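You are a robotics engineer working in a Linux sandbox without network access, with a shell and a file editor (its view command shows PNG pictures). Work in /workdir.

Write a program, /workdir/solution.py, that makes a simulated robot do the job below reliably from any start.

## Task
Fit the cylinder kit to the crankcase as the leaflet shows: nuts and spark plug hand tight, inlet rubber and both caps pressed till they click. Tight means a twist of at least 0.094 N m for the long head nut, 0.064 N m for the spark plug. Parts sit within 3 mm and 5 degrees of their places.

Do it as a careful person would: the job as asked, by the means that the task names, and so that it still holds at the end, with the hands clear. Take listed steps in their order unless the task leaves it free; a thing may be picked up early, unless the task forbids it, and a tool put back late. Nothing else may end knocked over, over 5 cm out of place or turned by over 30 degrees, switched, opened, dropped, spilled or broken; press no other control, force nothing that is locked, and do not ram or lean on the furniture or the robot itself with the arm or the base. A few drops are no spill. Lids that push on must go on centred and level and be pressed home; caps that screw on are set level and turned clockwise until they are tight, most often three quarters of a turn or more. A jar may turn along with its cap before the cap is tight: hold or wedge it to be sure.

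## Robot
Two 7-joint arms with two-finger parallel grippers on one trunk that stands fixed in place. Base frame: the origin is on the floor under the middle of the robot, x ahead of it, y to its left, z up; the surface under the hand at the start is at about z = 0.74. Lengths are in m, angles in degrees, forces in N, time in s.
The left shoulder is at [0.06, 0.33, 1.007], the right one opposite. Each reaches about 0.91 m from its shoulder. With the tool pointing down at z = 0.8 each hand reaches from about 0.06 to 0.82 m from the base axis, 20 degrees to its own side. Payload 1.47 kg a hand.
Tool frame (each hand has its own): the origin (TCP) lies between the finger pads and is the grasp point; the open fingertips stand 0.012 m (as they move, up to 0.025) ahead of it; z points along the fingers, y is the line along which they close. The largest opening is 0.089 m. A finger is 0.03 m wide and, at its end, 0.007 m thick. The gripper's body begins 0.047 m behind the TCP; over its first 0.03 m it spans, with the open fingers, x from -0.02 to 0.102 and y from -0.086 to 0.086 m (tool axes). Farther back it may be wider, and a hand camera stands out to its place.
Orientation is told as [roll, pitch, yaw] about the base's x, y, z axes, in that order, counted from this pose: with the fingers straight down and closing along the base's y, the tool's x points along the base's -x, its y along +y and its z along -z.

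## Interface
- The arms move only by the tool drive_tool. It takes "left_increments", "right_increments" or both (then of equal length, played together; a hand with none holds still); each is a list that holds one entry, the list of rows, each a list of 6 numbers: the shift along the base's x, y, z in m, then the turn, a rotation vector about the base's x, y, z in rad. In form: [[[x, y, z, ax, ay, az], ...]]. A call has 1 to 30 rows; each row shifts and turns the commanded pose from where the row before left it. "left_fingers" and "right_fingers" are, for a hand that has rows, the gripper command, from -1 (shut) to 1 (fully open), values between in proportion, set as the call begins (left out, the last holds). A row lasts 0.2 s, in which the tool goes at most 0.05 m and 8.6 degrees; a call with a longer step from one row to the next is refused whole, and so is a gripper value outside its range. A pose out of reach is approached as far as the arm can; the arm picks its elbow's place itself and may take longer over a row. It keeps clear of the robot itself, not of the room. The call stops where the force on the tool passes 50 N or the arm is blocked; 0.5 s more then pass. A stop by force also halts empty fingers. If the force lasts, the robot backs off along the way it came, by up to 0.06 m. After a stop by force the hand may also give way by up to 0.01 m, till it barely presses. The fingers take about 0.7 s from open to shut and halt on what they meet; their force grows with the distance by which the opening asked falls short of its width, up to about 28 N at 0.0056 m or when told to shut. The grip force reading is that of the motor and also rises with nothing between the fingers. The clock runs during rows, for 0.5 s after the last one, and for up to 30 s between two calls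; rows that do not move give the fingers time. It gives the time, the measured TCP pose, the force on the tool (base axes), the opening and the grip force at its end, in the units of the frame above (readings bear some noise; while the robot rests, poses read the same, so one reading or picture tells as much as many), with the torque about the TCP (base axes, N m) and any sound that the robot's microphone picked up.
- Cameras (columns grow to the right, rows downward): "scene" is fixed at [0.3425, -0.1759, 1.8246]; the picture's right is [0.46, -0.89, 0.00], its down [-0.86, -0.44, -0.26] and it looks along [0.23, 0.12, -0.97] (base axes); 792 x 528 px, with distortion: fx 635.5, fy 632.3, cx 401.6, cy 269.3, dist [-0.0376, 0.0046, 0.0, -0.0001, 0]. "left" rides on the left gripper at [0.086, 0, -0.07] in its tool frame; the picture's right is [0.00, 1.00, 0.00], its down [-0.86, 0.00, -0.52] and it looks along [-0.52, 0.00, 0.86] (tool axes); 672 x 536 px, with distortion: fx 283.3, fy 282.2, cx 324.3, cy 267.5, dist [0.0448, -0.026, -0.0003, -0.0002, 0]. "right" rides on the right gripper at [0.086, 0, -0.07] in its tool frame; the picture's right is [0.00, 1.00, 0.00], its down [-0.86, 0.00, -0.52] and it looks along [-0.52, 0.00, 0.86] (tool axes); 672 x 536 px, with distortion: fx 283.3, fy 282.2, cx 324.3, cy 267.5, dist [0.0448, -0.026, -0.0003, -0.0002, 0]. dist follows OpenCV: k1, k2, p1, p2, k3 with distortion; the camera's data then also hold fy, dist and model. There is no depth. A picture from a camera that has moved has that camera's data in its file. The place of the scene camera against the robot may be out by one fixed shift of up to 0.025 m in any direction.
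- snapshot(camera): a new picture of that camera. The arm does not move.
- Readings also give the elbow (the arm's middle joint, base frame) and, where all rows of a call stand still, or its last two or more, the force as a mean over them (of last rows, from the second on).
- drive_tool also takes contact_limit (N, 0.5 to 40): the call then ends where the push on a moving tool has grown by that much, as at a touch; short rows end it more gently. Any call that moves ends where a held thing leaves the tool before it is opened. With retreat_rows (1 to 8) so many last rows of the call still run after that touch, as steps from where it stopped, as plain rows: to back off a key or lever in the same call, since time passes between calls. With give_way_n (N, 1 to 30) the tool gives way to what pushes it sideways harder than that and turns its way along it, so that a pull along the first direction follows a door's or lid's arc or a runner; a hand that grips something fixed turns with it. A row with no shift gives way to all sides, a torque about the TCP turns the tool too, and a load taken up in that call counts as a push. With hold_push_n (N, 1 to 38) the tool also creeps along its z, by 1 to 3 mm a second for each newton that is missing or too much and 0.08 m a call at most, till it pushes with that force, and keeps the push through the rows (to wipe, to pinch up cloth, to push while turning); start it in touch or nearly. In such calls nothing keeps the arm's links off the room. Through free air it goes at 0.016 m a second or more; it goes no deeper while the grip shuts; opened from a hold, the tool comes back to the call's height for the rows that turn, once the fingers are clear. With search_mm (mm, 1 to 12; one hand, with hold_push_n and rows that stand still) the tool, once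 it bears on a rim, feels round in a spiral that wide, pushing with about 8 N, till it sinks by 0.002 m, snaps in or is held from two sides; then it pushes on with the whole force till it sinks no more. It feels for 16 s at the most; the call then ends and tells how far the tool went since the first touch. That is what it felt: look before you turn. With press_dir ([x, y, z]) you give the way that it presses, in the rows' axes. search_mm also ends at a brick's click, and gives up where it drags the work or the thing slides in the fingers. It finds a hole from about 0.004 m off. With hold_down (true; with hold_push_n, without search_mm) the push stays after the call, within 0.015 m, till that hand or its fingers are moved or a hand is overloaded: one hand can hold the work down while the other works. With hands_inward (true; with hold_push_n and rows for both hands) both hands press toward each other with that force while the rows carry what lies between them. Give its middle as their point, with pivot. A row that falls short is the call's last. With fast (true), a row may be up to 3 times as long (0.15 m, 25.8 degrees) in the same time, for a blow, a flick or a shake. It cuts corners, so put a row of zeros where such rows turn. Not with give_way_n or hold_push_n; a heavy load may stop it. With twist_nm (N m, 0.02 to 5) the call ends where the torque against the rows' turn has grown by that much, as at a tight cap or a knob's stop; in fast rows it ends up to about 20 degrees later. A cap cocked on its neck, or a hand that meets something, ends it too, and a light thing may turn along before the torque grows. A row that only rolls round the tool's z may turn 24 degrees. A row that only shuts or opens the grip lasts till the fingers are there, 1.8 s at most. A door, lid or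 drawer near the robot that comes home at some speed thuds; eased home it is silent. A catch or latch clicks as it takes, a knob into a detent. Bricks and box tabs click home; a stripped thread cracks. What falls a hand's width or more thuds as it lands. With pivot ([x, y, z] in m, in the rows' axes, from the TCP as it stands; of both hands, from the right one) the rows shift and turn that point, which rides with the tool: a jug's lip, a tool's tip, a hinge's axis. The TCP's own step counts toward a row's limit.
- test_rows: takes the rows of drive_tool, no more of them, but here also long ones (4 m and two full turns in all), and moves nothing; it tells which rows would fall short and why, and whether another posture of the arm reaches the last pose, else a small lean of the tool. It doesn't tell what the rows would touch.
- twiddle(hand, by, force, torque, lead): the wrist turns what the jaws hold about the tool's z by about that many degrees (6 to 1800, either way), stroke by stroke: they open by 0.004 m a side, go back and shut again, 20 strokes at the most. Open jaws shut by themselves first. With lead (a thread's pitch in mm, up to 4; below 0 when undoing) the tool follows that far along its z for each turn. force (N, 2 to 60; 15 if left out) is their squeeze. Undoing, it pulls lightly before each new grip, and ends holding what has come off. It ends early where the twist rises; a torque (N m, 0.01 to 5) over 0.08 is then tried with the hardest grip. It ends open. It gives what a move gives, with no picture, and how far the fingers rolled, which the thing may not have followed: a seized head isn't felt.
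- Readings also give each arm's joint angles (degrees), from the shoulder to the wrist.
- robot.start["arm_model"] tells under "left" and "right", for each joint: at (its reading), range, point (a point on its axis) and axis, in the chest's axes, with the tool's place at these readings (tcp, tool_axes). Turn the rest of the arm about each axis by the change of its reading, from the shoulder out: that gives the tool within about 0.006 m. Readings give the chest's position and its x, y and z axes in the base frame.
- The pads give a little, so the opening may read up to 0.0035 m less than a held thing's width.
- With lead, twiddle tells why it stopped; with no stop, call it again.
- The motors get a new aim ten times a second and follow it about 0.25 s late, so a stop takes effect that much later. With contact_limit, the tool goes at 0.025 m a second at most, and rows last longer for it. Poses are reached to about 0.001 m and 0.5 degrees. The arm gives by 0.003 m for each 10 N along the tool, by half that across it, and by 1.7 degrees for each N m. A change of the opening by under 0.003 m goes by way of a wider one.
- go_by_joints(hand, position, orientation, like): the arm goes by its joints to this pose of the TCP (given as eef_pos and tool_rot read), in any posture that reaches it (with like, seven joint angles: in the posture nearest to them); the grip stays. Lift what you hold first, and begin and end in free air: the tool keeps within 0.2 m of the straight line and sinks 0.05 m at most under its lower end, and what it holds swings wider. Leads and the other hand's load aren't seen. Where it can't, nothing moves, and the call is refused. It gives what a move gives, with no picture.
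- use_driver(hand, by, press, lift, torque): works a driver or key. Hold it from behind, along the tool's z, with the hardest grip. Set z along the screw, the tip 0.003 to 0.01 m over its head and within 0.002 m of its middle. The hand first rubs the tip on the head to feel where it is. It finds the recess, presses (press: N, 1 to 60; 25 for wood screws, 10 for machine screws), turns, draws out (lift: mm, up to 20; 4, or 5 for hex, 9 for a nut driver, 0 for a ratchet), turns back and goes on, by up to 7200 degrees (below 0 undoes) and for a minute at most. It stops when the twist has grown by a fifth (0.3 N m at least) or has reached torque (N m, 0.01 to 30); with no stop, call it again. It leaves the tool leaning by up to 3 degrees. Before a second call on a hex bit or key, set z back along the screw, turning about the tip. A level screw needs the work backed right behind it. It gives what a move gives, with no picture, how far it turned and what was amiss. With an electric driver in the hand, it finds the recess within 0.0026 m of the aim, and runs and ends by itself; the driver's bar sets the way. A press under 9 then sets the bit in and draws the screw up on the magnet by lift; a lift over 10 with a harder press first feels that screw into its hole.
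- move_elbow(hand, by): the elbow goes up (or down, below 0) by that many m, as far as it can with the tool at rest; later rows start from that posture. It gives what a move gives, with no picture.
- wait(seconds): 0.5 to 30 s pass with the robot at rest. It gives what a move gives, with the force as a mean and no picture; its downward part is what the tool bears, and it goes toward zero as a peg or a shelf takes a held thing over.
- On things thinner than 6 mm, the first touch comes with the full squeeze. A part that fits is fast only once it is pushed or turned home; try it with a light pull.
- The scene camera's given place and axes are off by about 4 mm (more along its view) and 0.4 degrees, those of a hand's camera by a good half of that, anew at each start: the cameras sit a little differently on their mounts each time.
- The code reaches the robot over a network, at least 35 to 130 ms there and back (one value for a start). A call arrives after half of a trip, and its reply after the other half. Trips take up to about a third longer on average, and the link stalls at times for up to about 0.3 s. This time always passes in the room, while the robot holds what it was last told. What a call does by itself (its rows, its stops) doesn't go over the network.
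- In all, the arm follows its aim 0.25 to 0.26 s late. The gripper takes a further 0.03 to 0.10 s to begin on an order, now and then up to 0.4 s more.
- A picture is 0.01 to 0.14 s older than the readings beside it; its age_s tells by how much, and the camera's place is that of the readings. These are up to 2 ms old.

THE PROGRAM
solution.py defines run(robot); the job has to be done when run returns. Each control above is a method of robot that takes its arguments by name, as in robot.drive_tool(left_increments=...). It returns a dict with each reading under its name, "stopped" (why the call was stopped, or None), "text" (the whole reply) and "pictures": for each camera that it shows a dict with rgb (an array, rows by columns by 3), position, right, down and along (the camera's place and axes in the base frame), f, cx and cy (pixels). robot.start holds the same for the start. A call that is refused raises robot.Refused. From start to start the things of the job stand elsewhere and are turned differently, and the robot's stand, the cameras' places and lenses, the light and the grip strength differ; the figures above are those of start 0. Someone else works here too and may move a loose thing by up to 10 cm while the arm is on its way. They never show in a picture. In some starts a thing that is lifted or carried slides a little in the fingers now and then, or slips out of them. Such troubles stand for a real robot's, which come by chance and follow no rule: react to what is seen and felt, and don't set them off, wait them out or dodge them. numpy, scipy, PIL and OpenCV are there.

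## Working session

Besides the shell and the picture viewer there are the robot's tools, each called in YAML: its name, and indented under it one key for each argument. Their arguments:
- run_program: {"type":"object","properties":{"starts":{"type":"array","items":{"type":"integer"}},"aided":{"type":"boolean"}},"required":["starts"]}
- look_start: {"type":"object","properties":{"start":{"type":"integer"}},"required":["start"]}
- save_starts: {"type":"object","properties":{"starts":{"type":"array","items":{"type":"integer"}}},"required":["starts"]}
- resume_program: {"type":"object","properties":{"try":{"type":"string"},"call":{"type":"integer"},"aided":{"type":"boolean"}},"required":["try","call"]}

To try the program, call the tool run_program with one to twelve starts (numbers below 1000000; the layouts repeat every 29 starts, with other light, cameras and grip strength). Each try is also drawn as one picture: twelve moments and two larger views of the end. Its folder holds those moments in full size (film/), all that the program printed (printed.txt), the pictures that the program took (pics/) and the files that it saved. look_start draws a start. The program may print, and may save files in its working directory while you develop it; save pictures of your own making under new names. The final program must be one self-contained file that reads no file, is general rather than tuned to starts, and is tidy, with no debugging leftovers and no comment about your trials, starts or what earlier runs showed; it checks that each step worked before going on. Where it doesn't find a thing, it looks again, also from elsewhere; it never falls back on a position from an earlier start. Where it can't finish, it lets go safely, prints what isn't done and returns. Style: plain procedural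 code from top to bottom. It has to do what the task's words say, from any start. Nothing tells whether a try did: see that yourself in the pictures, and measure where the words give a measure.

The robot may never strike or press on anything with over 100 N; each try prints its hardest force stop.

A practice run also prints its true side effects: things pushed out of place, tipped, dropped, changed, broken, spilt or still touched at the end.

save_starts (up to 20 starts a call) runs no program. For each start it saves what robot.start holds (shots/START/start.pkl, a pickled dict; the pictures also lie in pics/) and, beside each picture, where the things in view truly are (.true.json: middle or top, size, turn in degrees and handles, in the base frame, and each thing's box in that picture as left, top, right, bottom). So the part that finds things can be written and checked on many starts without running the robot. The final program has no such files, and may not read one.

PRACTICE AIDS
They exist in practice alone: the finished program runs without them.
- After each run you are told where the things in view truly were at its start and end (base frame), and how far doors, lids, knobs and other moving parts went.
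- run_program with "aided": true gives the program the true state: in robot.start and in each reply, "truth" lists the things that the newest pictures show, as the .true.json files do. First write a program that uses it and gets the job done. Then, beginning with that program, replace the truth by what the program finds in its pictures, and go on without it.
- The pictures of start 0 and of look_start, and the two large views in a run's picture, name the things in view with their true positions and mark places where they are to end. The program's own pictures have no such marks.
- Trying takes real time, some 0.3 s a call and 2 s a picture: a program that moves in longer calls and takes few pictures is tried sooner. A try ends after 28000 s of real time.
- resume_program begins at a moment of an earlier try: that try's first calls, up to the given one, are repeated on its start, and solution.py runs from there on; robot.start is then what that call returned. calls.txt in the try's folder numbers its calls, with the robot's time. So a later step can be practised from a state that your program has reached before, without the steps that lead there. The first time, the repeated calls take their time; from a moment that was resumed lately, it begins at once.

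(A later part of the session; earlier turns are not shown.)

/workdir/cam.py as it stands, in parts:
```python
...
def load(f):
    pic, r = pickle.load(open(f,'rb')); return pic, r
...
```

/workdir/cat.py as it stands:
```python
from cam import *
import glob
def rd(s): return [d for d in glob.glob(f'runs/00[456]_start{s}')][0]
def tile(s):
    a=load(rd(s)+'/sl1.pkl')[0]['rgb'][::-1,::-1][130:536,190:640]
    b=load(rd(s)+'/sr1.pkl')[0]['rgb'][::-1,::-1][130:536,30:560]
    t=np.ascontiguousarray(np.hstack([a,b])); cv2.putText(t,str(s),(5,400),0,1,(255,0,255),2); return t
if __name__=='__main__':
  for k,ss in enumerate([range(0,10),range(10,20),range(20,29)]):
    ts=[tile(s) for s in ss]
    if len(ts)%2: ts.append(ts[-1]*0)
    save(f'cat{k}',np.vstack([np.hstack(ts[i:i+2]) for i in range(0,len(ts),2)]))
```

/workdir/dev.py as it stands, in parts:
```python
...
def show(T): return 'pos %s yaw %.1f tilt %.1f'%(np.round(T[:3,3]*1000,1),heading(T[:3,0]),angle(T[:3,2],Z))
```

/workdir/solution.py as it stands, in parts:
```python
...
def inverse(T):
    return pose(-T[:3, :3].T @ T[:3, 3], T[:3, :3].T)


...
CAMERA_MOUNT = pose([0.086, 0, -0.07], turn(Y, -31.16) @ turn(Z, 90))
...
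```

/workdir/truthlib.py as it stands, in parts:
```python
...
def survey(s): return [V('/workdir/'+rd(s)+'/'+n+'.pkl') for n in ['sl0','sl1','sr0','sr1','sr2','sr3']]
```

```bash
cd /workdir; cat src/e_find.py dev.py truthlib.py f1.py
```

```text
# ---------------------------------------------------------------- finding things

# Ranges of log(red/green), log(blue/green) and log(green), counted from the colour of the table.
COLOURS = {
    'green': (-0.07, 0.10, -0.10, 0.09, -9, 9), 'blue': (-0.2, 0.17, 0.22, 9, -9, 9),
    'mint': (-0.25, -0.05, -0.14, 0.0, -0.2, 9), 'copper': (0.47, 0.85, -0.6, -0.08, -9, 9),
    'brass': (0.03, 0.62, -1.5, -0.27, -9, 9), 'zinc': (-0.03, 0.43, -0.48, -0.08, -9, 9),
    'red': (0.85, 9, -9, 9, -9, 9), 'yellow': (0.3, 0.85, -9, -0.7, -0.3, 9),
    'black': (0.14, 0.40, 0.03, 0.32, -9, -0.1), 'grey': (0.14, 0.43, -0.08, 0.26, -9, 9)}
TINTS = {'left': 0, 'right': 0}
CELL = 3 * MM
GRID = np.stack(np.meshgrid(np.arange(0.15, 1.05, CELL), np.arange(-0.85, 0.75, CELL), indexing='ij'), -1)
LEVEL, FREE = (3, 3, 0.3, 0.2, 0.2, 8), (3, 3, 3, 6, 6, 8)      # slack of a fit

# fixtures: the crankcase, boards and leaflet. loose and fitted: the parts. table: its edges.
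WORLD = Record(fixtures={}, loose=[], fitted=[], table=None)


def thing(name, shape, T, score=1.0):
    return Record(name=name, shape=shape, T=T, score=score, body=placed(shape, T), relief=None)


def everything():
    return [*WORLD.fixtures.values(), *WORLD.loose, *WORLD.fitted]


def middle(item):
    corners = np.vstack(item.body.corners)
    return (corners.min(0) + corners.max(0)) / 2


def uncovered(view, shapes):
    """1 for the pixels that none of the shapes covers."""
    mask = np.ones(view.rgb.shape[:2], np.float32)
    for corners in (c for shape in shapes for c in shape.corners):
        cv2.fillConvexPoly(mask, cv2.convexHull(project(view, corners).clip(-2000, 2000).astype(np.int32)), 0)
    return mask


def prepare(view):
    """Adds to the view its colours, counted from that of the table, and the run of its edges."""
    r, g, b = np.moveaxis(np.log(cv2.GaussianBlur(view.rgb, (0, 0), 0.8) + 3), -1, 0)
    view.free = cv2.erode(uncovered(view, [view.gripper]), np.ones((11, 11)))
    u, w, picked = r - g, b - g, (view.free > 0) & (g > 3.5)
    TINTS[view.hand] += np.histogram2d(u[picked][::7], w[picked][::7], 100, [[-0.6, 0.4]] * 2)[0]
    counts = np.sqrt(cv2.GaussianBlur(TINTS[view.hand], (0, 0), 1.5))
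    table_and_board = counts[:55, :65] + 0.5 * counts[28:83, 7:72]
    u0, w0 = -0.595 + 0.01 * np.array(np.unravel_index(table_and_board.argmax(), table_and_board.shape))
    view.tones = np.dstack([u - u0, w - w0, g - 4.6]).astype(np.float32)
    gx, gy = view.slopes
    run = np.dstack([dot(gx, gx) - dot(gy, gy), 2 * dot(gx, gy)])
    size = np.hypot(run[..., 0], run[..., 1])
    view.busy = size / (size + 0.05 ** 2)
    view.run = cv2.GaussianBlur(run * (view.free / (size + 0.05 ** 2))[..., None], (0, 0), 1.5)
    view.colours = {}
    return view


def coloured(view, colour):
    """1 for the pixels that have that colour."""
    if colour not in view.colours:
        limits = np.array(COLOURS['grey' if colour == 'steel' else colour], float)
        view.colours[colour] = cv2.inRange(view.tones, limits[::2], limits[1::2])
    return view.colours[colour] / np.float32(255)


def ground_plan(views, colour, height, masks=None):
    """For each cell of GRID, the share of the views that see that colour there, at that height."""
    rough = GRID[::10, ::10]
    index = np.stack(np.indices(GRID.shape[:2])[::-1], -1) / 10
    total = 0
    for view, mask in zip(views, masks or [v.free for v in views]):
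        uv = sample(project(view, np.dstack([rough, np.full(rough.shape[:2], height)])).astype(np.float32), index)
        shown = coloured(view, colour) * (view.busy if colour == 'steel' else 1)
        total = total + cv2.remap(np.dstack([shown * mask, mask]), uv, None, cv2.INTER_LINEAR)
    return total[..., 0] / (total[..., 1] + 0.3)


def peaks(answer, apart, most, least):
    """The highest cells of the answer, some way apart."""
    answer, found = answer.copy(), []
    while len(found) < most and answer.max() > least:
        i, j = np.unravel_index(answer.argmax(), answer.shape)
        found.append((i, j))
        cv2.circle(answer, (int(j), int(i)), int(apart / CELL), -1.0, -1)
    return found


def rectangles(plan, length, width, yaws, most=1, open_back=False):
    """Poses of rectangles (sizes in mm) that stand out of the plan."""
    reach = int(np.hypot(length, width) * MM / 2 / CELL) + 8
    answers = []
    for yaw in yaws:
        offsets = (np.stack(np.indices((2 * reach + 1,) * 2), -1) - reach) * CELL / MM @ turn(Z, yaw)[:2, :2]
        out = (np.abs(offsets) - [length / 2, width / 2]).max(-1)
        counted = offsets[..., 0] < (0 if open_back else np.inf)
        inside, outside = (out < 0) & (out > -25) & counted, (out > 0) & (out < 15) & counted
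        answers.append(cv2.filter2D(plan, -1, np.float32(inside / inside.sum() - outside / outside.sum())))
    return [pose([*GRID[cell], 0], turn(Z, yaws[np.array([a[cell] for a in answers]).argmax()]))
            for cell in peaks(np.max(answers, 0), 0.8 * width * MM, most, 0.1)]


def best_views(views, point, screens=(), most=4):
    """The nearest views in which the point shows."""
    ranked = []
    for view in views:
        eye, uv = camera(view)[:3, 3], project(view, point)
        if (dot(point - eye, camera(view)[:3, 2]) > 0 and in_picture(view, uv, 12) and view.free[int(uv[1]), int(uv[0])]
                and not hidden(point[None], eye, screens)[0]):
            ranked.append((np.linalg.norm(point - eye), len(ranked), view))
    return [view for _, _, view in sorted(ranked)[:most]]


def fit_fixture(name, shape, guesses, views):
    fits = [fit(shape, T, views, (8, 8, 0.3, 0.1, 0.1, 5), (8, 6, 4, 3, 2, 1.5, 1), most=300) for T in guesses]
    return thing(name, shape, *max(fits, key=lambda f: f[1]))


def find_crankcase(views):
    plates = rectangles(ground_plan(views, 'blue', TABLE + 0.012), 189, 139, range(0, 180, 4))
    guesses = [T @ pose([0, 0, DECK], turn(Z, yaw)) @ pose([-0.028, 0, 0]) for T in plates for yaw in (0, 180)]
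    found = fit_fixture('crankcase', CRANKCASE, guesses, views) if guesses else None
    return found if found and found.score > 0.25 else None


def find_surroundings(views):
    """Enters the table's edges, the boards and the leaflet in WORLD."""
    green = ground_plan(views, 'green', TABLE)
    green = cv2.morphologyEx(np.uint8(green > 0.5), cv2.MORPH_OPEN, np.ones((5, 5)))
    xs, ys = GRID[green.sum(1) > 50, 0, 0], GRID[0, green.sum(0) > 40, 1]
    WORLD.table = Record(front=xs.min(), right=ys.min(), left=ys.max())
    on_table = (GRID[..., 0] > xs.min()) & (GRID[..., 1] > ys.min()) & (GRID[..., 1] < ys.max())
    grey = ground_plan(views, 'grey', BOARD) * on_table
    sheets = rectangles(grey + ground_plan(views, 'blue', BOARD) - green, 80, 420, range(-40, 41, 3), open_back=True)
    if sheets:
        WORLD.fixtures['leaflet'] = fit_fixture('leaflet', LEAFLET, [sheets[0] @ pose([-0.048, 0, TABLE])], views)
    boards = sorted(rectangles(grey, 280, 220, range(-90, 90, 3), 2), key=lambda T: -T[1, 3])
    for T, name, shape in zip(boards, ('left board', 'right board'), (LEFT_BOARD, RIGHT_BOARD)):
        guesses = [T @ pose([0, 0, BOARD], turn(Z, yaw)) for yaw in (0, 180)]
        WORLD.fixtures[name] = fit_fixture(name, shape, guesses, views)
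# development helpers: exec the src pieces into this namespace
import glob,pickle,os,time,sys
for _f in sorted(glob.glob('/workdir/src/[a-y]_*.py')): exec(compile(open(_f).read(),_f,'exec'))
SHAPES={k:v.shape for k,v in KINDS.items()}
np.set_printoptions(precision=4,suppress=True,linewidth=200)
def V(f,hand=None):
    pic,r=pickle.load(open(f,'rb')); h=hand or r.get('hand') or ('left' if 'sl' in f else 'right')
    v=make_view(pic,h); v.r=r; v.pic_given=v.given; v.given=pose(r[h+'_eef_pos'],Rotation.from_euler('xyz',r[h+'_tool_rot'],degrees=True).as_matrix()@np.diag([-1,1,-1.]))@CAMERA_MOUNT; v.name=f.split('/')[-1][:-4]
    v.gripper=gripper_shape(v.given@inverse(CAMERA_MOUNT),r[h+'_width'])
    return v
def save(n,rgb): cv2.imwrite(f'/workdir/v/{n}.png',np.ascontiguousarray(rgb[...,::-1]))
def grid(ims,n):
    ims=ims+[ims[0]*0]*(-len(ims)%n); return np.vstack([np.hstack(ims[i:i+n]) for i in range(0,len(ims),n)])
def overlay(v,items,c,size,out=400,screens=(),gain=1.0,flip=True,label=''):
    c=np.array(c,float); u,w=project(v,c); half=size/2*v.focal[0]/carry(inverse(camera(v)),c)[2]; z=out/2/half
    A=np.float32([[-z,0,z*(u+half)],[0,-z,z*(w+half)]])
    im=cv2.warpAffine(np.clip(255*(v.rgb/255)**(1/gain),0,255).astype(np.uint8),A,(out,out),flags=cv2.INTER_CUBIC)
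    for sh,T in items:
        e=sh.edges[visible_edges(sh,T,v,screens,most=3000)]
        if not len(e): continue
        _,_,off,m=match_edges(v,e,T,1.0)
        uv=project(v,carry(T,e[:,:3]))@A[:,:2].T+A[:,2]
        for p,k in zip(uv,m): cv2.circle(im,tuple(np.round(p*4).astype(int)),3,(0,255,255) if k>0.4 else (255,0,255),-1,cv2.LINE_AA,2)
    cv2.putText(im,getattr(v,'name','')+label,(5,15),0,0.5,(255,255,0),1); return im
def measure(build,par,free,T,views,slack,spreads=(3,2,2,1.5,1.5,1,1,1,1),calibrate=False,screens=(),prior=3.0):
    """joint fit of pose, named sizes and (optionally) mount errors"""
    par=dict(par); p0=dict(par); start=T; hands=sorted({v.hand for v in views}) if calibrate else []
    n=6+len(free)+6*len(hands)
    sig=np.r_[np.array(slack)*np.repeat([MM,np.radians(1)],3),[prior]*len(free),([3*MM]*3+[np.radians(.4)]*3)*len(hands)]
    for sp in spreads:
        sh=build(Record(**par)); D=[(build(Record(**{**par,k:par[k]+1e-5})).edges[:,:3]-sh.edges[:,:3])/1e-5 for k in free]
        H=np.diag(sig**-2.); g=-H@np.concatenate([difference(T,start),[par[k]-p0[k] for k in free]]+[difference(MOUNT_ERROR[h],np.eye(4)) for h in hands]); ms=[];os_=[]
        for v in views:
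            rows=visible_edges(sh,T,v,screens,most=1500); e=sh.edges[rows]
            if not len(e): continue
            pts,nm,off,m=match_edges(v,e,T,sp); pull=nm*v.focal/pts[:,2:]; pull=np.c_[pull,-dot(pull,pts[:,:2])/pts[:,2]]
            w=pull@camera(v)[:3,:3].T; J=np.zeros((len(e),n)); J[:,:3]=w; J[:,3:6]=np.cross(e[:,:3]@T[:3,:3].T,w)
            for i,d in enumerate(D): J[:,6+i]=dot(d[rows]@T[:3,:3].T,w)
            if hands:
                i=6+len(free)+6*hands.index(v.hand); J[:,i:i+6]=np.c_[-pull,-np.cross(pts,pull)]
            W=J.T*m/(2+sp**2); H+=W@J; g+=W@off; ms.append(m); os_.append(off)
        s=np.linalg.solve(H,g); T=nudged(T,s[:6])
        for i,k in enumerate(free): par[k]+=s[6+i]
        for i,h in enumerate(hands): MOUNT_ERROR[h]=nudged(MOUNT_ERROR[h],s[6+len(free)+6*i:][:6])
    sd=np.sqrt(np.diag(np.linalg.inv(H))); m=np.concatenate(ms); o=np.concatenate(os_)
    print('score %.3f rms %.3f'%(m.mean(),np.sqrt((m*o*o).sum()/m.sum())),show(T),' '.join(f'{k}={par[k]:.2f}'+(f'(±{sd[6+i]:.1f})' if sd[6+i]>0.15 else '') for i,k in enumerate(free)))
    for h in hands: print(h,'mount',difference(MOUNT_ERROR[h],np.eye(4))*np.repeat([1000,57.3],3))
    return par,T
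def show(T): return 'pos %s yaw %.1f tilt %.1f'%(np.round(T[:3,3]*1000,1),heading(T[:3,0]),angle(T[:3,2],Z))
from dev import *
from cat import rd
import json
NAMES={'crankcase stand':'crankcase','hollow dowel':'dowel','green base gasket':'base gasket','cylinder barrel':'barrel','copper head gasket':'head gasket','cylinder head':'head','head washer':'washer','reed valve block':'reed block','long head nut':'nut'}
OFF={'crankcase':(28,0,1),'dowel':(0,0,8),'base gasket':(0,0,.75),'barrel':(0,-9.5,27),'head gasket':(0,0,.75),'head':(0,0,13),'washer':(0,0,.8),'reed block':(0,0,-8.5),'nut':(0,0,13.3)}
def truth(s):
    out=[]
    for t in json.load(open(f'/workdir/shots/{s}/pics/000_scene.true.json'))['things']:
        n=NAMES.get(t['name'])
        if n:
            R=turn(Z,t['yaw']); out.append(Record(name=n,T=pose(np.array(t['centre'])-R@np.array(OFF[n])*MM,R),tilt=t['tilt'],centre=np.array(t['centre'])))
    return out
def survey(s): return [V('/workdir/'+rd(s)+'/'+n+'.pkl') for n in ['sl0','sl1','sr0','sr1','sr2','sr3']]
from truthlib import *
ims=[]
for s in range(29):
    TINTS.update(left=0,right=0); WORLD.fixtures.clear(); vs=[prepare(v) for v in survey(s)]; t=time.time()
    c=find_crankcase(vs); t1=time.time(); find_surroundings(vs); t2=time.time(); tr=truth(s)
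    g=[x for x in tr if x.name=='base gasket'][0]; w=[x for x in tr if x.name=='washer'][0]; F=WORLD.fixtures
    print(s,'%.1f %.1f'%(t1-t,t2-t1),'crank %.2f err %s'%(c.score,(difference(c.T,tr[0].T)*[1e3,1e3,1e3,57,57,57])[[0,1,5]].round(1)),'table %.3f %.3f %.3f'%tuple(vars(WORLD.table).values()),'leaf %.2f %s %.0f'%(F['leaflet'].score,F['leaflet'].T[:2,3].round(3),heading(F['leaflet'].T[:3,0])),
      'L %.2f %s'%(F['left board'].score,(carry(inverse(F['left board'].T),g.T[:3,3])[:2]*1e3).round()),'R %.2f %s'%(F['right board'].score,(carry(inverse(F['right board'].T),w.T[:3,3])[:2]*1e3).round()))
```

```bash
cd /workdir; cat xlib.py; cat x6.py; cat x3.py; cat mk.sh; cat t2.py | head -60; cat cat.py; ls runs; ls runs/004_start0 2>/dev/null
```

```text
# ---- experiment helpers (not part of the solution)
import pickle
np.set_printoptions(precision=2,suppress=True,linewidth=200)
def init(robot): ROBOT.link=robot; ROBOT.now=robot.start; ROBOT.f=open('log.txt','w')
def log(*a): print(*a,file=ROBOT.f,flush=True)
def snap(h,name):
    r=ROBOT.link.snapshot(camera=h); d={k:v for k,v in ROBOT.now.items() if k!='pictures'}; d['truth']=r.get('truth'); d['hand']=h
    pickle.dump((r['pictures'][h],d),open(name+'.pkl','wb'))
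def st(h,tag):
    T=tool(h); t=ROBOT.now['text']; import re
    extra=[l for l in t.split('\n') if not re.match(r'(left|right)[_ ]|chest|clock',l)]
    log(tag,'tcp',T[:3,3]*1000,'tipz-deck %.1f'%((T[2,3]+T[2,2]*fingertip(opening(h))-DECK)*1000),'w %.1f'%(opening(h)*1000),'F',force(h),'M',np.array(ROBOT.now[h+'_ft_torque']),' | '.join(extra)[:330])
def down(yaw,tilt=0): return turn(Z,yaw)@turn(Y,-tilt)@DOWN
def tipat(p,yaw,w,dx=0,tilt=0):
    R=down(yaw,tilt); return pose(np.array(p)-R@[dx,0,fingertip(w)],R)
def over(h,T,z=1.0):
    a=tool(h)
    if a[2,3]<z-0.005: glide(h,shifted(a,[0,0,z-a[2,3]]))
    a=tool(h); b=shifted(T,[0,0,max(z-T[2,3],0)])
    ja,jb=posture(h,a)[0][6],posture(h,b)[0][6]
    if abs(ja-jb)>100: 
        if not jump(h,b): log('jump refused')
    glide(h,b)
def settle(h,T,within=0.25*MM):
    for k in range(12):
        e=difference(T,tool(h))
        if np.linalg.norm(e[:2])<within and abs(e[2])<2*within: break
        e[:3]*=0.5; drive(h,[np.r_[0,0,2*MM,0,0,0]+e,np.r_[0,0,-2*MM,0,0,0]]+2*STILL)
    return k
def look_pose(target,dist,elev,az,up=14):
    R=down(az,90-elev-31.16+up); e,a=np.radians(elev),np.radians(az)
    c=np.array(target)-dist*np.array([np.cos(e)*np.cos(a),np.cos(e)*np.sin(a),-np.sin(e)])
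    return pose(c-R@CAMERA_MOUNT[:3,3],R)
C=pose([0.4953,0.0241,DECK],turn(Z,-85.1))
def at(x,y,z): return carry(C,np.array([x,y,z])*MM)
def take(h,tag,P,G,wo,wg):
    """P part pose, G tool pose"""
    set_fingers(h,wo); over(h,G); glide(h,shifted(G,[0,0,0.04])); snap(h,tag+'_pre'); glide(h,G,0.01); settle(h,G,0.5*MM); st(h,tag+' at')
    set_fingers(h,wg); st(h,'shut'); rel=inverse(tool(h))@P; log('rel',rel[:3,3]*1000); rel[1,3]=0
    glide(h,shifted(tool(h),[0,0,0.03]),0.01); st(h,'lifted'); snap(h,tag+'_held'); return rel
def lower(h,d,lim=4,row=1.0):
    return drive(h,[np.r_[0,0,-row*MM,0,0,0]]*int(round(d/row)),contact_limit=lim)
def zof(h,rel): return ((tool(h)@rel)[2,3]-DECK)*1000
def inspect(h,tag,z,az=40,el=45,d=0.2,x=0):
    set_fingers(h,0.089); L=look_pose(at(x,0,z),d,el,az); over(h,L,1.03); glide(h,L); snap(h,tag)
MOUNT_ERROR.update(left=nudged(np.eye(4),np.array([-0.000147, 0.002666, 0.000728, -0.000102, 0.003162, -0.002949])), right=nudged(np.eye(4),np.array([0.002029, -0.001015, 0.004399, 0.003366, -0.001744, 0.001037])))
def tw(h,**k):
    call('twiddle',hand=h,**k); st(h,'twiddle')
def locate(h,name,P,azs,slack):
    vs=[]
    set_fingers(h,0.089)
    for i,az in enumerate(azs):
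        L=look_pose(P[:3,3]+[0,0,0.01],0.19,60,az); over(h,L,1.0); glide(h,L); vs.append(photograph(h)); snap(h,name.replace(' ','')+str(i))
    T,s=fit(SHAPES[name],P,vs,slack,(6,5,4,3,2,1.5,1,1,1)); log(name,T[:3,3]*1000,heading(T[:3,0]),s); return T
def run(robot):
    init(robot); h='left'
    glide('right',pose([0.33,-0.3,1.1],down(-60))); jump(h,pose([0.35,0.3,1.05],down(60)))
    P=pose([0.5597,0.369,0.7735],turn(Z,-89.6))
    rel=take(h,'reed',P,P@tipat([0.010,0,0.0015],180,0.038),0.052,0.0)
    T=C@pose([0.082,0,0.012])@inverse(rel); over(h,T,1.0); glide(h,T,0.02); settle(h,T); snap(h,'reed_above')
    lower(h,32,4,2); st(h,'down %.1f'%zof(h,rel)); snap(h,'reed_down')
    set_fingers(h,0.05); glide(h,shifted(tool(h),[0,0,0.06]),0.02); snap(h,'reed_end')
    P=locate(h,'inlet rubber',pose([0.660,0.089,TABLE+0.0074],turn(Z,-118)),(20,70),(5,5,2,.1,.1,8))
    rel=take(h,'rubber',P,P@tipat([0.0,0,0.012],180,0.029),0.045,0.0)
    T=C@pose([0.082,0,0.004])@inverse(rel); over(h,T,1.0); glide(h,T,0.02); settle(h,T); snap(h,'rubber_above')
    for lim in(3,8,15,25):
        lower(h,20,lim,1); st(h,'down %.1f'%zof(h,rel)); snap(h,f'rubber_down{lim}')
        if 'heard' in ROBOT.now['text']: break
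    set_fingers(h,0.04); glide(h,shifted(tool(h),[0,0,0.06]),0.02); snap(h,'rubber_end')
    P=locate(h,'inlet cap',pose([0.639,-0.053,TABLE]),(0,30),(5,5,2,.1,.1,.1))
    rel=take(h,'ycap',P,tipat(P[:3,3]+[0,0,0.003],60,0.0346),0.05,0.0)
    T=pose(at(82,0,32),P[:3,:3])@inverse(rel); over(h,T,1.0); glide(h,T,0.02); settle(h,T); snap(h,'ycap_above')
    for lim in(3,8,15,25):
        lower(h,20,lim,1); st(h,'down %.1f'%zof(h,rel)); snap(h,f'ycap_down{lim}')
        if 'heard' in ROBOT.now['text']: break
    set_fingers(h,0.046); glide(h,shifted(tool(h),[0,0,0.06]),0.02); snap(h,'ycap_end')
    inspect(h,'end0',10,az=10,el=35,d=0.17,x=82)
    inspect(h,'end1',10,az=50,el=35,d=0.17,x=82)
def run(robot):
    init(robot); h='right'
    glide('left',shifted(tool('left'),[0,0,0.05])); jump('left',pose([0.33,0.35,1.1],down(60)))
    P=nudged(np.eye(4),np.array([0.54427, -0.179, 0.75453, 0.00732, -0.10731, -0.42263]))
    rel=take(h,'head',P,P@tipat([0,0,0.016],-90,0.0258),0.033,0.0)
    T=C@pose([0,0,0.097])@inverse(rel); over(h,T,1.0); st(h,'over'); glide(h,T,0.01); settle(h,T); snap(h,'head_above')
    lower(h,34,6); st(h,'down %.1f'%zof(h,rel)); snap(h,'head_down')
    drive(h,3*STILL,hold_push_n=6,search_mm=2); st(h,'search %.1f'%zof(h,rel))
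    set_fingers(h,0.033); st(h,'open'); glide(h,shifted(tool(h),[0,0,0.04]),0.02); snap(h,'head_end')
    for k,(sx,sy) in enumerate(STUDS):
        P=pose([0.3952,-0.1598-0.042*k,0.7571]); tilt=0 if k<2 else -33
        R=down(-85.1,tilt); inset=np.array([0,0,fingertip(0.0148)-0.0025]) if k<2 else np.array([-0.011,0,fingertip(0.0148)-0.0025])
        rel=take(h,f'w{k}',P,pose(P[:3,3]+[0,0,0.0008]-R@inset,R),0.024,0.011)
        T=pose(at(sx+(0.9 if k==1 else 0),sy,100))@inverse(rel); over(h,T,1.0); glide(h,T,0.01); settle(h,T); snap(h,f'w{k}_above')
        lower(h,12,2,0.5); st(h,'down %.1f'%zof(h,rel))
        T=pose(at(sx+(0.9 if k==1 else 0),sy,zof(h,rel)+0.7))@inverse(rel)
        if k<2: log('settle',settle(h,T)); st(h,'at %.1f'%zof(h,rel))
        log('err',difference(tool(h),T)[:3]*1000)
        snap(h,f'w{k}_down'); set_fingers(h,0.021); st(h,'open'); glide(h,shifted(tool(h),[0,0,0.04]),0.02); snap(h,f'w{k}_end')
    inspect(h,'end',90,az=-60,el=80,d=0.16)
#!/bin/bash
# experiment build: src pieces + xlib + given file
cd /workdir; cat src/a_*.py src/b_*.py src/c_*.py src/d_*.py xlib.py "$1" > solution.py
from cam import *
from lib1 import *
import glob
a=np.radians(31.16); C=np.array([[0,1,0],[-np.cos(a),0,-np.sin(a)],[-np.sin(a),0,np.cos(a)]])
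for f in sorted(glob.glob('runs/008_start20/o*.pkl')):
    p,r=load(f); h=r['hand']; R=rot_of(r[h+'_tool_rot']); 
    e=p['position']-r[h+'_eef_pos']-R@[0.086,0,-0.07]
    w=Rot.from_matrix(axes(p).T@C@R.T).as_rotvec()
    print(h,np.round(r[h+'_eef_pos'],2),np.round(r[h+'_tool_rot']),(1000*e).round(1),np.degrees(w).round(2), np.array(r['chest position']))
from cam import *
import glob
def rd(s): return [d for d in glob.glob(f'runs/00[456]_start{s}')][0]
def tile(s):
    a=load(rd(s)+'/sl1.pkl')[0]['rgb'][::-1,::-1][130:536,190:640]
    b=load(rd(s)+'/sr1.pkl')[0]['rgb'][::-1,::-1][130:536,30:560]
    t=np.ascontiguousarray(np.hstack([a,b])); cv2.putText(t,str(s),(5,400),0,1,(255,0,255),2); return t
if __name__=='__main__':
  for k,ss in enumerate([range(0,10),range(10,20),range(20,29)]):
    ts=[tile(s) for s in ss]
    if len(ts)%2: ts.append(ts[-1]*0)
    save(f'cat{k}',np.vstack([np.hstack(ts[i:i+2]) for i in range(0,len(ts),2)]))
003_start0
004_start0
004_start1
004_start10
004_start11
004_start2
004_start3
004_start4
004_start5
004_start6
004_start7
004_start8
004_start9
005_start12
005_start13
005_start14
005_start15
005_start16
005_start17
005_start18
005_start19
005_start20
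005_start21
005_start22
005_start23
006_start24
006_start25
006_start26
006_start27
006_start28
007_start15
008_start20
009_start10
009_start20
009_start21
009_start6
010_start20
011_start5
012_start20
013_start20
014_start20
015_start20
016_start20
017_start20
018_start20
019_start20
calls.txt
film
film.png
pics
printed.txt
sl0.pkl
sl1.pkl
solution.py
sr0.pkl
sr1.pkl
sr2.pkl
sr3.pkl
ss.pkl
```

View /workdir/v/cat0.png

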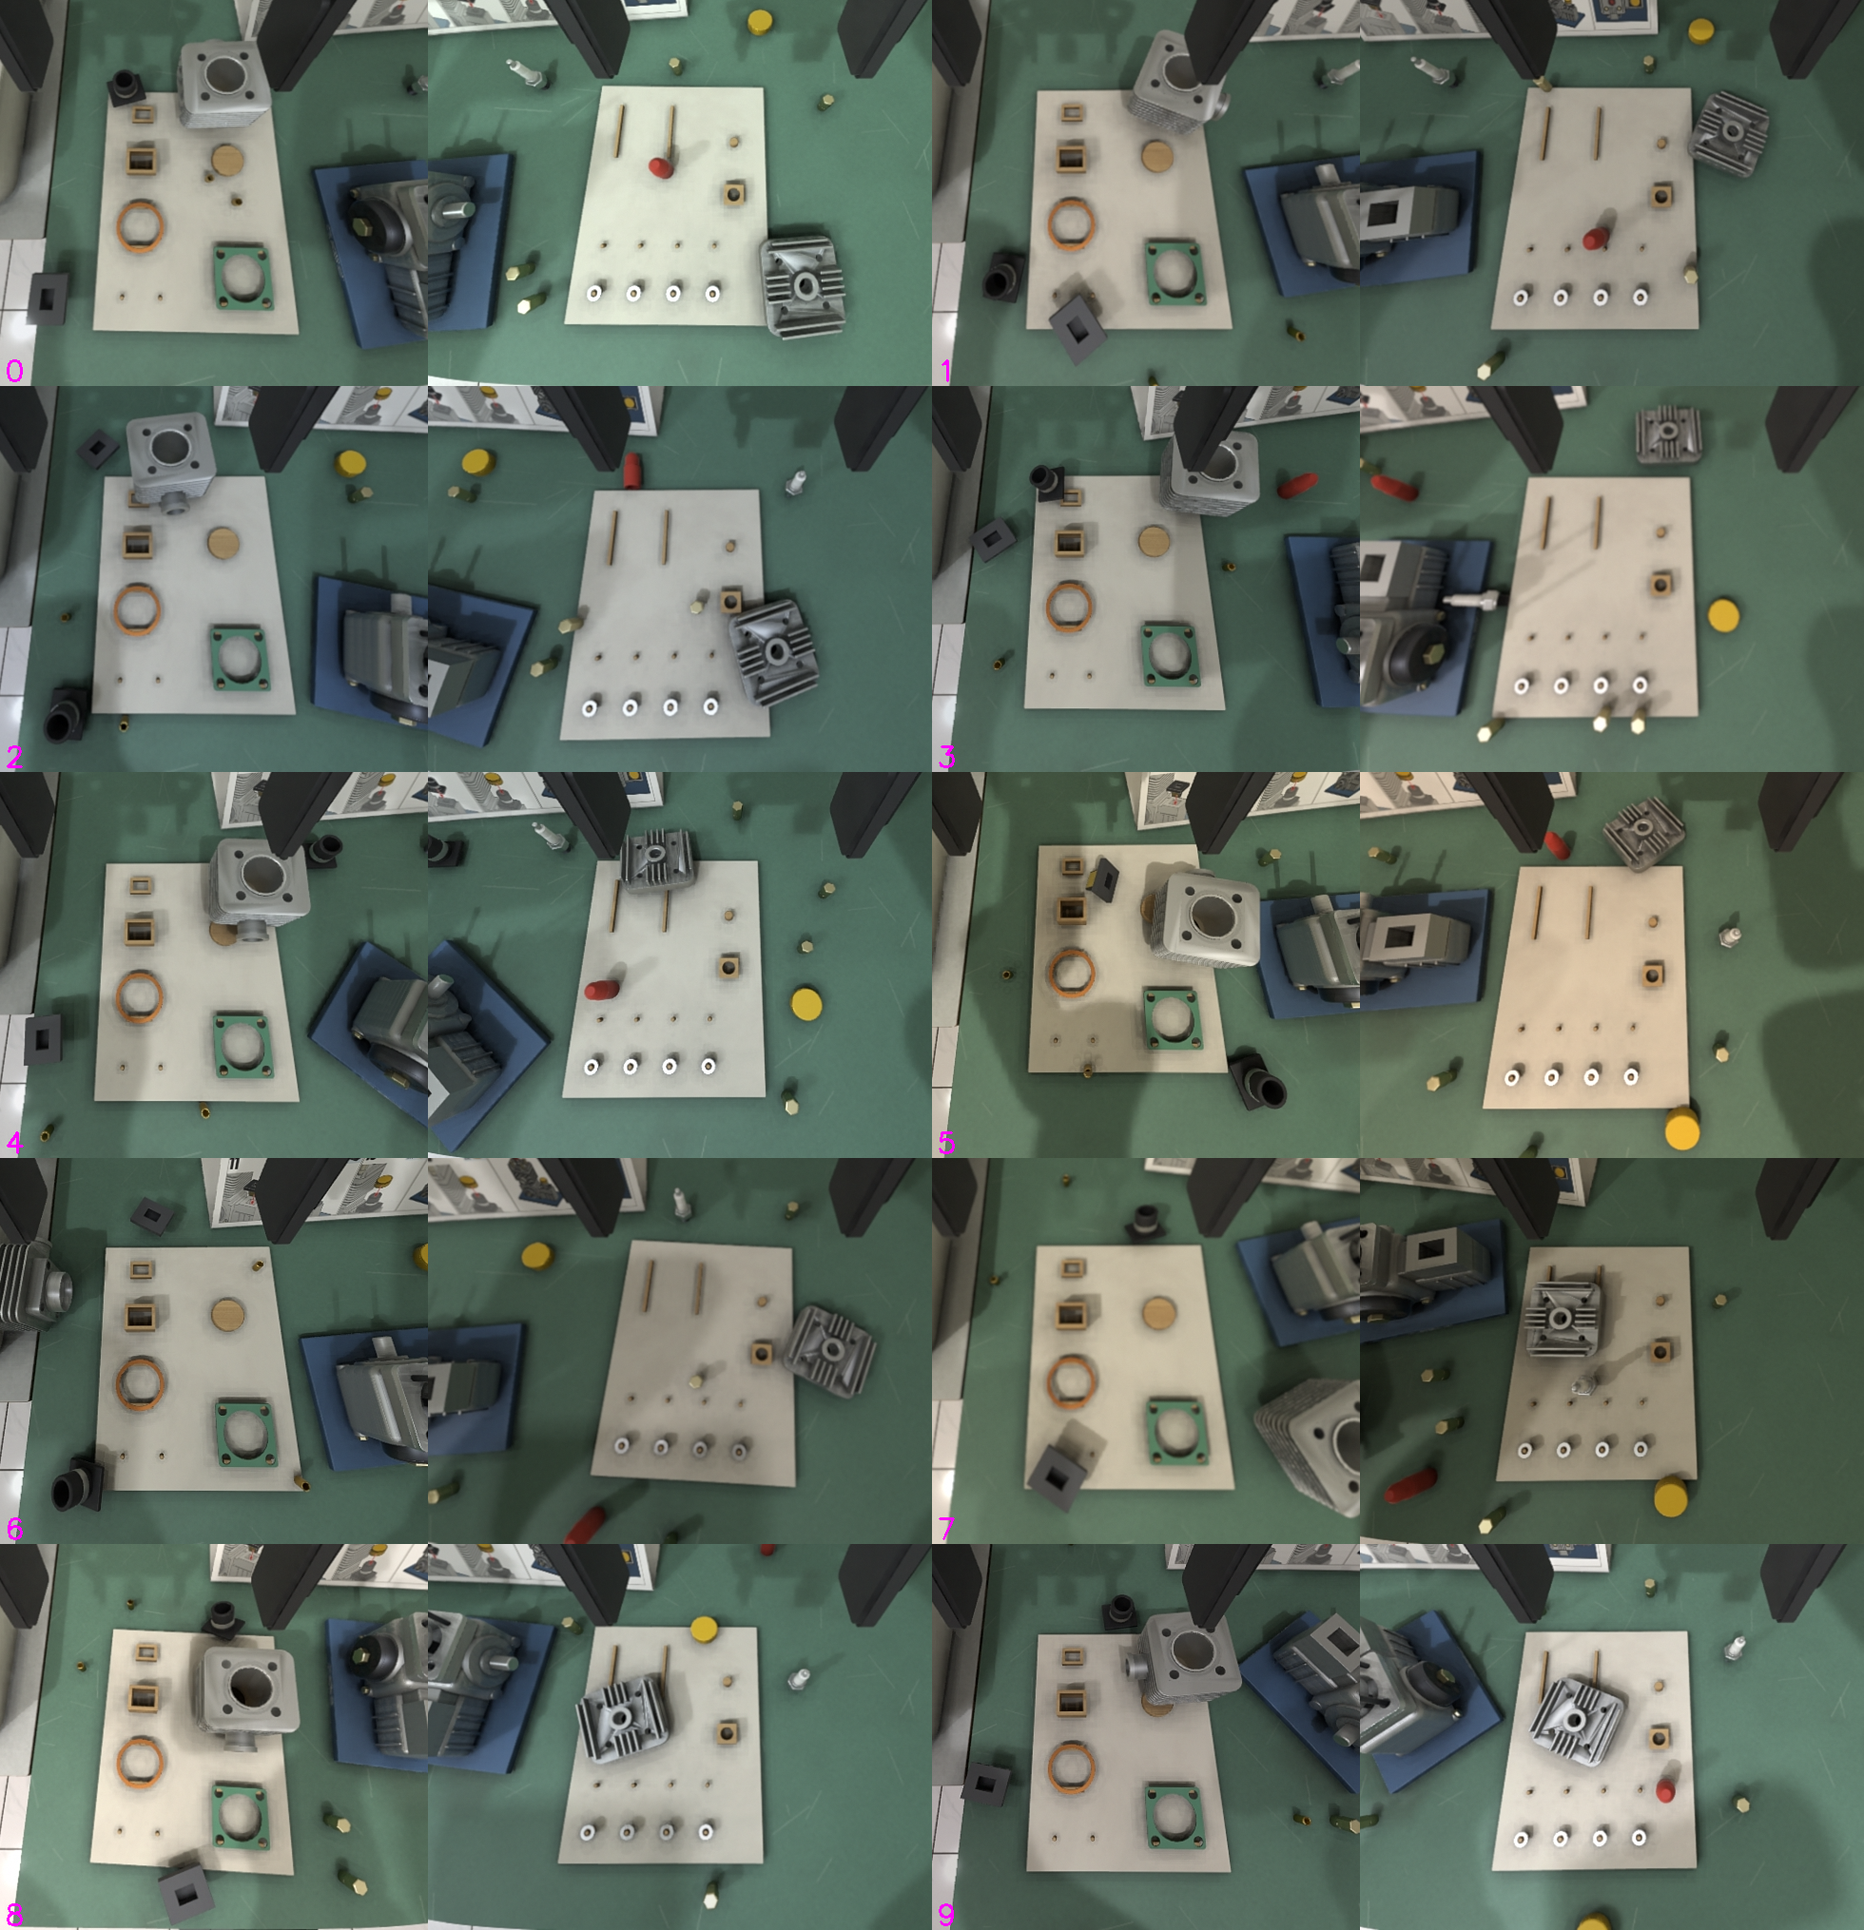

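View /workdir/start0/pics/000_scene.png

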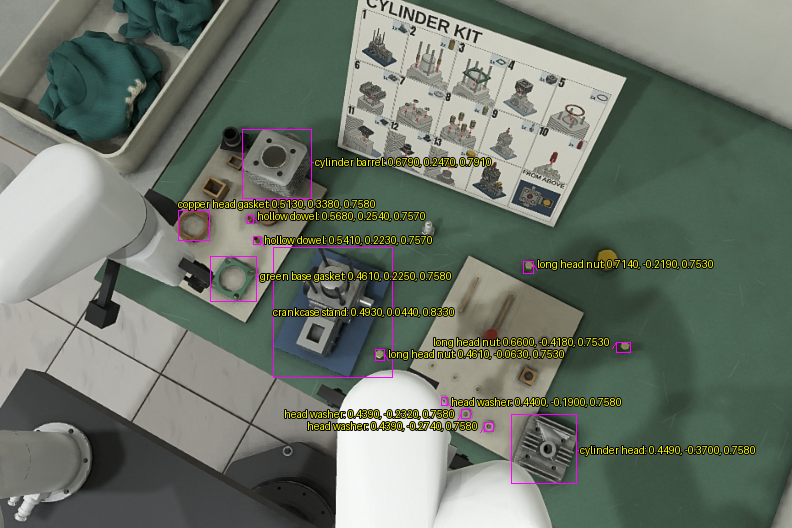

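```bash
cd /workdir; cat runs/006_start24/solution.py; cat runs/006_start24/calls.txt | cut -c1-150; python3 - <<'E'
from truthlib import *
for v in survey(24): print(v.name, show(v.given@inverse(CAMERA_MOUNT)), v.r[v.hand+'_joint angles'] if v.hand+'_joint angles' in v.r else list(v.r))
import pickle
for s in range(0,29):
    r=pickle.load(open(f'shots/{s}/start.pkl','rb')); print(s,np.round(r['left_eef_pos'],2),np.round(r['right_eef_pos'],2),round(r['left_joint angles'][6]),round(r['right_joint angles'][6]), r['left_tool_rot'])
E
python3 f1.py
```

```text
import numpy as np, cv2, time, pickle
from scipy.spatial.transform import Rotation as Rot
R0 = np.diag([-1.0, 1.0, -1.0])
def rot_of(rpy): return Rot.from_euler('xyz', rpy, degrees=True).as_matrix() @ R0
def rpy_of(R): return Rot.from_matrix(R @ R0.T).as_euler('xyz', degrees=True)
class S: pass
def init(robot):
    S.robot = robot; S.r = robot.start
def pose(h): return np.array(S.r[h + '_eef_pos']), rot_of(S.r[h + '_tool_rot'])
def move(h, p, R=None, fingers=None, step=0.04, astep=7.5, **kw):
    p0, Ra = pose(h)
    if R is None: R = Ra
    d = np.array(p) - p0; w = Rot.from_matrix(R @ Ra.T).as_rotvec()
    n = int(max(1, np.ceil(np.linalg.norm(d) / step), np.ceil(np.degrees(np.linalg.norm(w)) / astep)))
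    rows = [list(map(float, np.r_[d, w] / n))] * n
    while rows:
        a = {h + '_increments': [rows[:30]]}; rows = rows[30:]
        if fingers is not None: a[h + '_fingers'] = fingers
        t = time.time()
        S.r = S.robot.drive_tool(**a, **kw)
        if S.r['stopped']: print('STOP', S.r['stopped']); break
    return S.r
def look_pose(target, dist, elev, az):
    """tool pose whose camera looks at target from that distance"""
    e, a = np.radians(elev), np.radians(az)
    R = rot_of([0, -(90 - elev - 31.16), az])
    al = R @ np.array([-0.5175, 0, 0.8557])
    c = np.array(target) - al * dist
    return c - R @ np.array([0.086, 0, -0.07]), R
def snap(h, name):
    r = S.robot.snapshot(camera=h)
    pic = r['pictures'][h]
    pickle.dump((pic, {k: v for k, v in S.r.items() if k != 'pictures'}), open(name + '.pkl', 'wb'))
    return pic
def both(pl, Rl, pr, Rr):
    rows={}
    dd={}
    for h,p,R in (('left',pl,Rl),('right',pr,Rr)):
        p0,Ra=pose(h); dd[h]=np.r_[np.array(p)-p0, Rot.from_matrix(R@Ra.T).as_rotvec()]
    n=int(max(1,*[np.ceil(np.linalg.norm(d[:3])/0.04) for d in dd.values()],*[np.ceil(np.degrees(np.linalg.norm(d[3:]))/7.5) for d in dd.values()]))
    S.r=S.robot.drive_tool(**{h+'_increments':[[list(map(float,d/n))]*n+[[0.0]*6]] for h,d in dd.items()})
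    if S.r['stopped']: print(S.r['stopped'])
def run(robot):
    init(robot)
    T=robot.start['truth']
    g=[t for t in T if t['name']=='green base gasket'][0]['centre']
    x0=g[0]; y0=g[1]-0.21
    R=rot_of([0,15,0])
    i=0
    for x,yl,yr in ((x0-0.04,0.31,-0.31),(x0+0.13,0.31,-0.31),(x0+0.13,0.40,-0.07),(x0-0.04,0.40,-0.03)):
        both([x,yl+y0*(yl<0.35),1.0],R,[x,yr+y0*(yr<-0.2),1.0],R)
        if i<2: snap('left',f'sl{i}')
        snap('right',f'sr{i}'); i+=1
1 2.2 s drive_tool
2 2.2 s snapshot
3 2.3 s snapshot
4 4.2 s drive_tool
5 4.2 s snapshot
6 4.3 s snapshot
7 6.2 s drive_tool
8 6.3 s snapshot
9 8.2 s drive_tool
10 8.3 s snapshot
sl0 pos [ 377.6  365.  1001.9] yaw 179.8 tilt 165.0 [52.5, -28.5, -48.1, 126.5, -18.1, 89.2, -166.5]
sl1 pos [547.3 365.7 996.5] yaw -179.8 tilt 165.1 [124.3, -30.0, -112.3, 89.8, -24.3, 93.6, -165.4]
sr0 pos [ 377.4 -253.9  999.5] yaw -179.9 tilt 164.9 [78.4, -32.7, -55.0, 125.8, -18.5, 88.5, -146.1]
sr1 pos [ 548.9 -256.5 1000.7] yaw -179.9 tilt 164.9 [136.4, -32.5, -111.2, 87.4, -23.6, 94.6, -153.4]
sr2 pos [549.6 -69.3 999.6] yaw 179.9 tilt 164.9 [167.4, -43.2, -116.8, 70.0, -27.0, 98.3, -134.8]
sr3 pos [ 377.   -27.9 1000.9] yaw 179.7 tilt 165.2 [139.2, -19.7, -91.0, 107.8, -8.5, 81.8, -127.9]
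0 [0.41 0.21 1.03] [ 0.36 -0.15  1.11] -155 -139 [0.0, 0.0, 0.0]
1 [0.44 0.13 1.01] [ 0.41 -0.21  1.07] -149 -139 [0.0, 0.0, 0.0]
2 [0.43 0.26 1.05] [ 0.43 -0.18  1.06] -149 -139 [0.0, 0.0, 0.0]
3 [0.44 0.13 1.01] [ 0.43 -0.17  1.07] -149 -140 [0.0, 0.0, 0.0]
4 [0.43 0.17 1.05] [ 0.45 -0.24  1.02] -153 -137 [0.0, 0.0, 0.0]
5 [0.42 0.19 1.08] [ 0.44 -0.14  1.03] -149 -142 [0.0, 0.0, 0.0]
6 [0.37 0.11 1.12] [ 0.43 -0.18  1.02] -141 -139 [0.0, 0.0, 0.0]
7 [0.41 0.21 1.02] [ 0.42 -0.19  1.06] -155 -139 [0.0, 0.0, 0.0]
8 [0.53 0.04 1.02] [ 0.39 -0.25  1.1 ] -142 -139 [0.0, 0.0, 0.0]
9 [0.4  0.24 1.1 ] [ 0.38 -0.09  1.11] -135 -141 [0.0, -0.1, 0.0]
10 [0.43 0.18 1.02] [ 0.37 -0.12  1.1 ] -144 -140 [0.1, -0.2, 0.0]
11 [0.38 0.09 1.11] [ 0.4  -0.23  1.03] -141 -138 [0.0, 0.0, 0.0]
12 [0.45 0.12 1.02] [ 0.42 -0.2   1.05] -150 -138 [0.0, 0.0, 0.0]
13 [0.37 0.12 1.09] [ 0.41 -0.21  1.02] -141 -138 [0.0, 0.0, 0.0]
14 [0.44 0.15 1.04] [ 0.38 -0.26  1.12] -152 -140 [0.0, 0.0, 0.0]
15 [0.46 0.08 1.03] [ 0.48 -0.38  1.06] -148 155 [0.0, 0.0, 0.0]
16 [0.45 0.1  1.04] [ 0.42 -0.39  1.03] -150 153 [0.0, 0.0, 0.0]
17 [0.43 0.25 1.04] [ 0.43 -0.16  1.06] -147 -139 [0.0, 0.0, 0.0]
18 [0.46 0.05 0.99] [ 0.39 -0.37  1.06] -144 147 [0.0, 0.0, 0.0]
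19 [0.37 0.13 1.1 ] [ 0.4  -0.23  1.11] -139 -140 [0.0, 0.0, 0.0]
20 [0.38 0.09 1.08] [ 0.41 -0.28  1.12] -141 -142 [0.0, 0.0, 0.0]
21 [0.43 0.18 1.05] [ 0.43 -0.18  1.07] -154 -140 [0.0, 0.0, 0.0]
22 [0.38 0.1  1.09] [ 0.39 -0.25  1.11] -141 -140 [0.0, 0.0, 0.0]
23 [0.4  0.23 1.09] [ 0.45 -0.11  1.03] -139 -150 [0.0, 0.0, 0.0]
24 [0.37 0.14 1.09] [ 0.42 -0.18  1.07] -139 -139 [0.0, 0.0, 0.0]
25 [0.42 0.2  1.03] [ 0.37 -0.12  1.11] -155 -140 [0.0, 0.0, 0.0]
26 [0.38 0.09 1.11] [ 0.38 -0.26  1.08] -143 -139 [0.0, 0.0, 0.0]
27 [0.44 0.24 1.06] [ 0.36 -0.14  1.12] -150 -139 [0.0, 0.0, 0.0]
28 [0.37 0.13 1.12] [ 0.41 -0.21  1.09] -139 -140 [0.0, 0.0, 0.0]
0 0.7 1.2 crank 0.59 err [-0.6 -1.4  0.2] table 0.351 -0.751 0.446 leaf 0.13 [0.397 0.179] -2 L 0.45 [-83. -50.] R 0.57 [-108.   81.]
1 0.6 1.3 crank 0.57 err [-1.   0.1  0.2] table 0.399 -0.751 0.449 leaf 0.66 [ 0.823 -0.093] 2 L 0.37 [-83. -51.] R 0.48 [-107.   80.]
2 0.7 1.2 crank 0.59 err [-1.7  0.7 -0.2] table 0.351 -0.643 0.551 leaf 0.87 [0.764 0.105] -3 L 0.61 [-83. -53.] R 0.68 [-106.   79.]
3 0.6 1.2 crank 0.54 err [-1.8 -1.8  0.2] table 0.399 -0.745 0.446 leaf 0.18 [ 0.459 -0.157] -1 L 0.45 [-83. -51.] R 0.56 [-106.   80.]
4 0.6 1.2 crank 0.48 err [-0.4 -3.3  0.4] table 0.399 -0.694 0.497 leaf 0.67 [0.814 0.046] 5 L 0.59 [-84. -48.] R 0.58 [-108.   79.]
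5 0.6 1.2 crank 0.60 err [-0.1 -0.6  0.3] table 0.402 -0.646 0.548 leaf 0.68 [0.832 0.118] 7 L 0.44 [-86. -50.] R 0.68 [-109.   77.]
6 0.6 1.2 crank 0.54 err [-0.4  1.1  0.1] table 0.249 -0.691 0.500 leaf 0.77 [0.636 0.067] 4 L 0.52 [-84. -51.] R 0.64 [-109.   77.]
7 0.6 1.0 crank 0.46 err [-0. -1. -0.] table 0.351 -0.634 0.551 leaf 0.60 [0.787 0.11 ] -8 L 0.52 [-85. -51.] R 0.46 [-110.   76.]
8 0.6 1.1 crank 0.45 err [-0.7 -1.1 -0.6] table 0.249 -0.751 0.449 leaf 0.62 [0.661 0.008] -2 L 0.56 [-84. -52.] R 0.53 [-107.   81.]
9 0.5 1.0 crank 0.61 err [-0.2  2.5 -0.1] table 0.252 -0.595 0.599 leaf 0.67 [0.695 0.127] -1 L 0.51 [-85. -54.] R 0.60 [-109.   77.]
10 0.5 0.9 crank 0.62 err [-1.6  1.  -0.2] table 0.300 -0.649 0.548 leaf 0.64 [0.742 0.064] 14 L 0.55 [-83. -52.] R 0.64 [-106.   79.]
11 0.5 1.0 crank 0.64 err [-0.6 -0.1 -0.2] table 0.351 -0.745 0.446 leaf 0.79 [0.782 0.025] 8 L 0.46 [-84. -51.] R 0.61 [-107.   79.]
12 0.5 1.0 crank 0.50 err [ 1.  -1.7 -0.3] table 0.402 -0.751 0.452 leaf 0.74 [ 0.814 -0.003] 8 L 0.46 [-87. -53.] R 0.57 [-109.   81.]
13 0.5 1.0 crank 0.48 err [ 1.1 -0.  -0.2] table 0.351 -0.697 0.500 leaf 0.67 [0.769 0.018] -6 L 0.37 [-84. -53.] R 0.49 [-109.   79.]
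14 0.5 1.0 crank 0.47 err [ 1.8 -3.1 -0.6] table 0.354 -0.742 0.437 leaf 0.38 [ 0.792 -0.029] 1 L 0.44 [-86. -48.] R 0.46 [-108.   80.]
15 0.5 0.9 crank 0.51 err [-2.  -0.2  0.4] table 0.351 -0.793 0.398 leaf 0.64 [ 0.773 -0.001] -6 L 0.55 [-84. -51.] R 0.58 [-106.   79.]
16 0.5 0.9 crank 0.54 err [-2.5 -0.5 -0.7] table 0.297 -0.748 0.449 leaf 0.65 [0.749 0.007] -8 L 0.52 [-83. -52.] R 0.54 [-105.   79.]
17 0.5 0.9 crank 0.55 err [-3.8 -0.2  0. ] table 0.297 -0.694 0.500 leaf 0.67 [0.711 0.026] 1 L 0.50 [-81. -51.] R 0.60 [-104.   79.]
18 0.5 0.9 crank 0.63 err [ 0.2 -0.1 -0.2] table 0.303 -0.793 0.401 leaf 0.84 [ 0.724 -0.11 ] 6 L 0.48 [-85. -52.] R 0.54 [-108.   78.]
19 0.5 0.9 crank 0.46 err [-1.9 -2.6  0.3] table 0.399 -0.742 0.446 leaf 0.55 [0.818 0.029] -7 L 0.50 [-84. -50.] R 0.54 [-107.   78.]
20 0.6 1.1 crank 0.37 err [-0.2 -0.1  0.8] table 0.300 -0.751 0.449 leaf 0.60 [0.727 0.033] -4 L 0.34 [-83. -52.] R 0.49 [-110.   80.]
21 0.6 1.1 crank 0.60 err [-0.   0.7 -0.3] table 0.399 -0.643 0.551 leaf 0.81 [0.846 0.144] -6 L 0.58 [-85. -52.] R 0.65 [-108.   77.]
22 0.5 1.1 crank 0.52 err [-1.8  0.8  0.2] table 0.249 -0.649 0.551 leaf 0.66 [0.694 0.033] 19 L 0.57 [-83. -54.] R 0.56 [-105.   81.]
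23 0.6 1.2 crank 0.60 err [-1.4 -3.  -0.1] table 0.399 -0.589 0.599 leaf 0.74 [0.823 0.094] -4 L 0.41 [-86. -50.] R 0.62 [-107.   79.]
24 0.6 1.2 crank 0.59 err [-3.7  3.   0.4] table 0.297 -0.736 0.449 leaf 0.72 [0.697 0.035] 4 L 0.42 [-81. -54.] R 0.69 [-104.   76.]
25 0.7 1.3 crank 0.61 err [ 1.2 -4.6 -0. ] table 0.351 -0.646 0.551 leaf 0.70 [0.78  0.108] -9 L 0.37 [-85. -48.] R 0.58 [-110.   81.]
26 0.6 1.3 crank 0.46 err [-0.9  0.9 -0.1] table 0.252 -0.751 0.446 leaf 0.65 [ 0.671 -0.042] 4 L 0.48 [-84. -53.] R 0.50 [-108.   79.]
27 0.7 1.2 crank 0.62 err [-0.8  2.7  0.3] table 0.399 -0.637 0.548 leaf 0.65 [0.818 0.127] -2 L 0.47 [-84. -54.] R 0.71 [-108.   75.]
28 0.7 1.3 crank 0.68 err [-1.1 -1.1 -0.5] table 0.300 -0.694 0.497 leaf 0.86 [0.69  0.048] -5 L 0.64 [-84. -51.] R 0.68 [-106.   79.]
```

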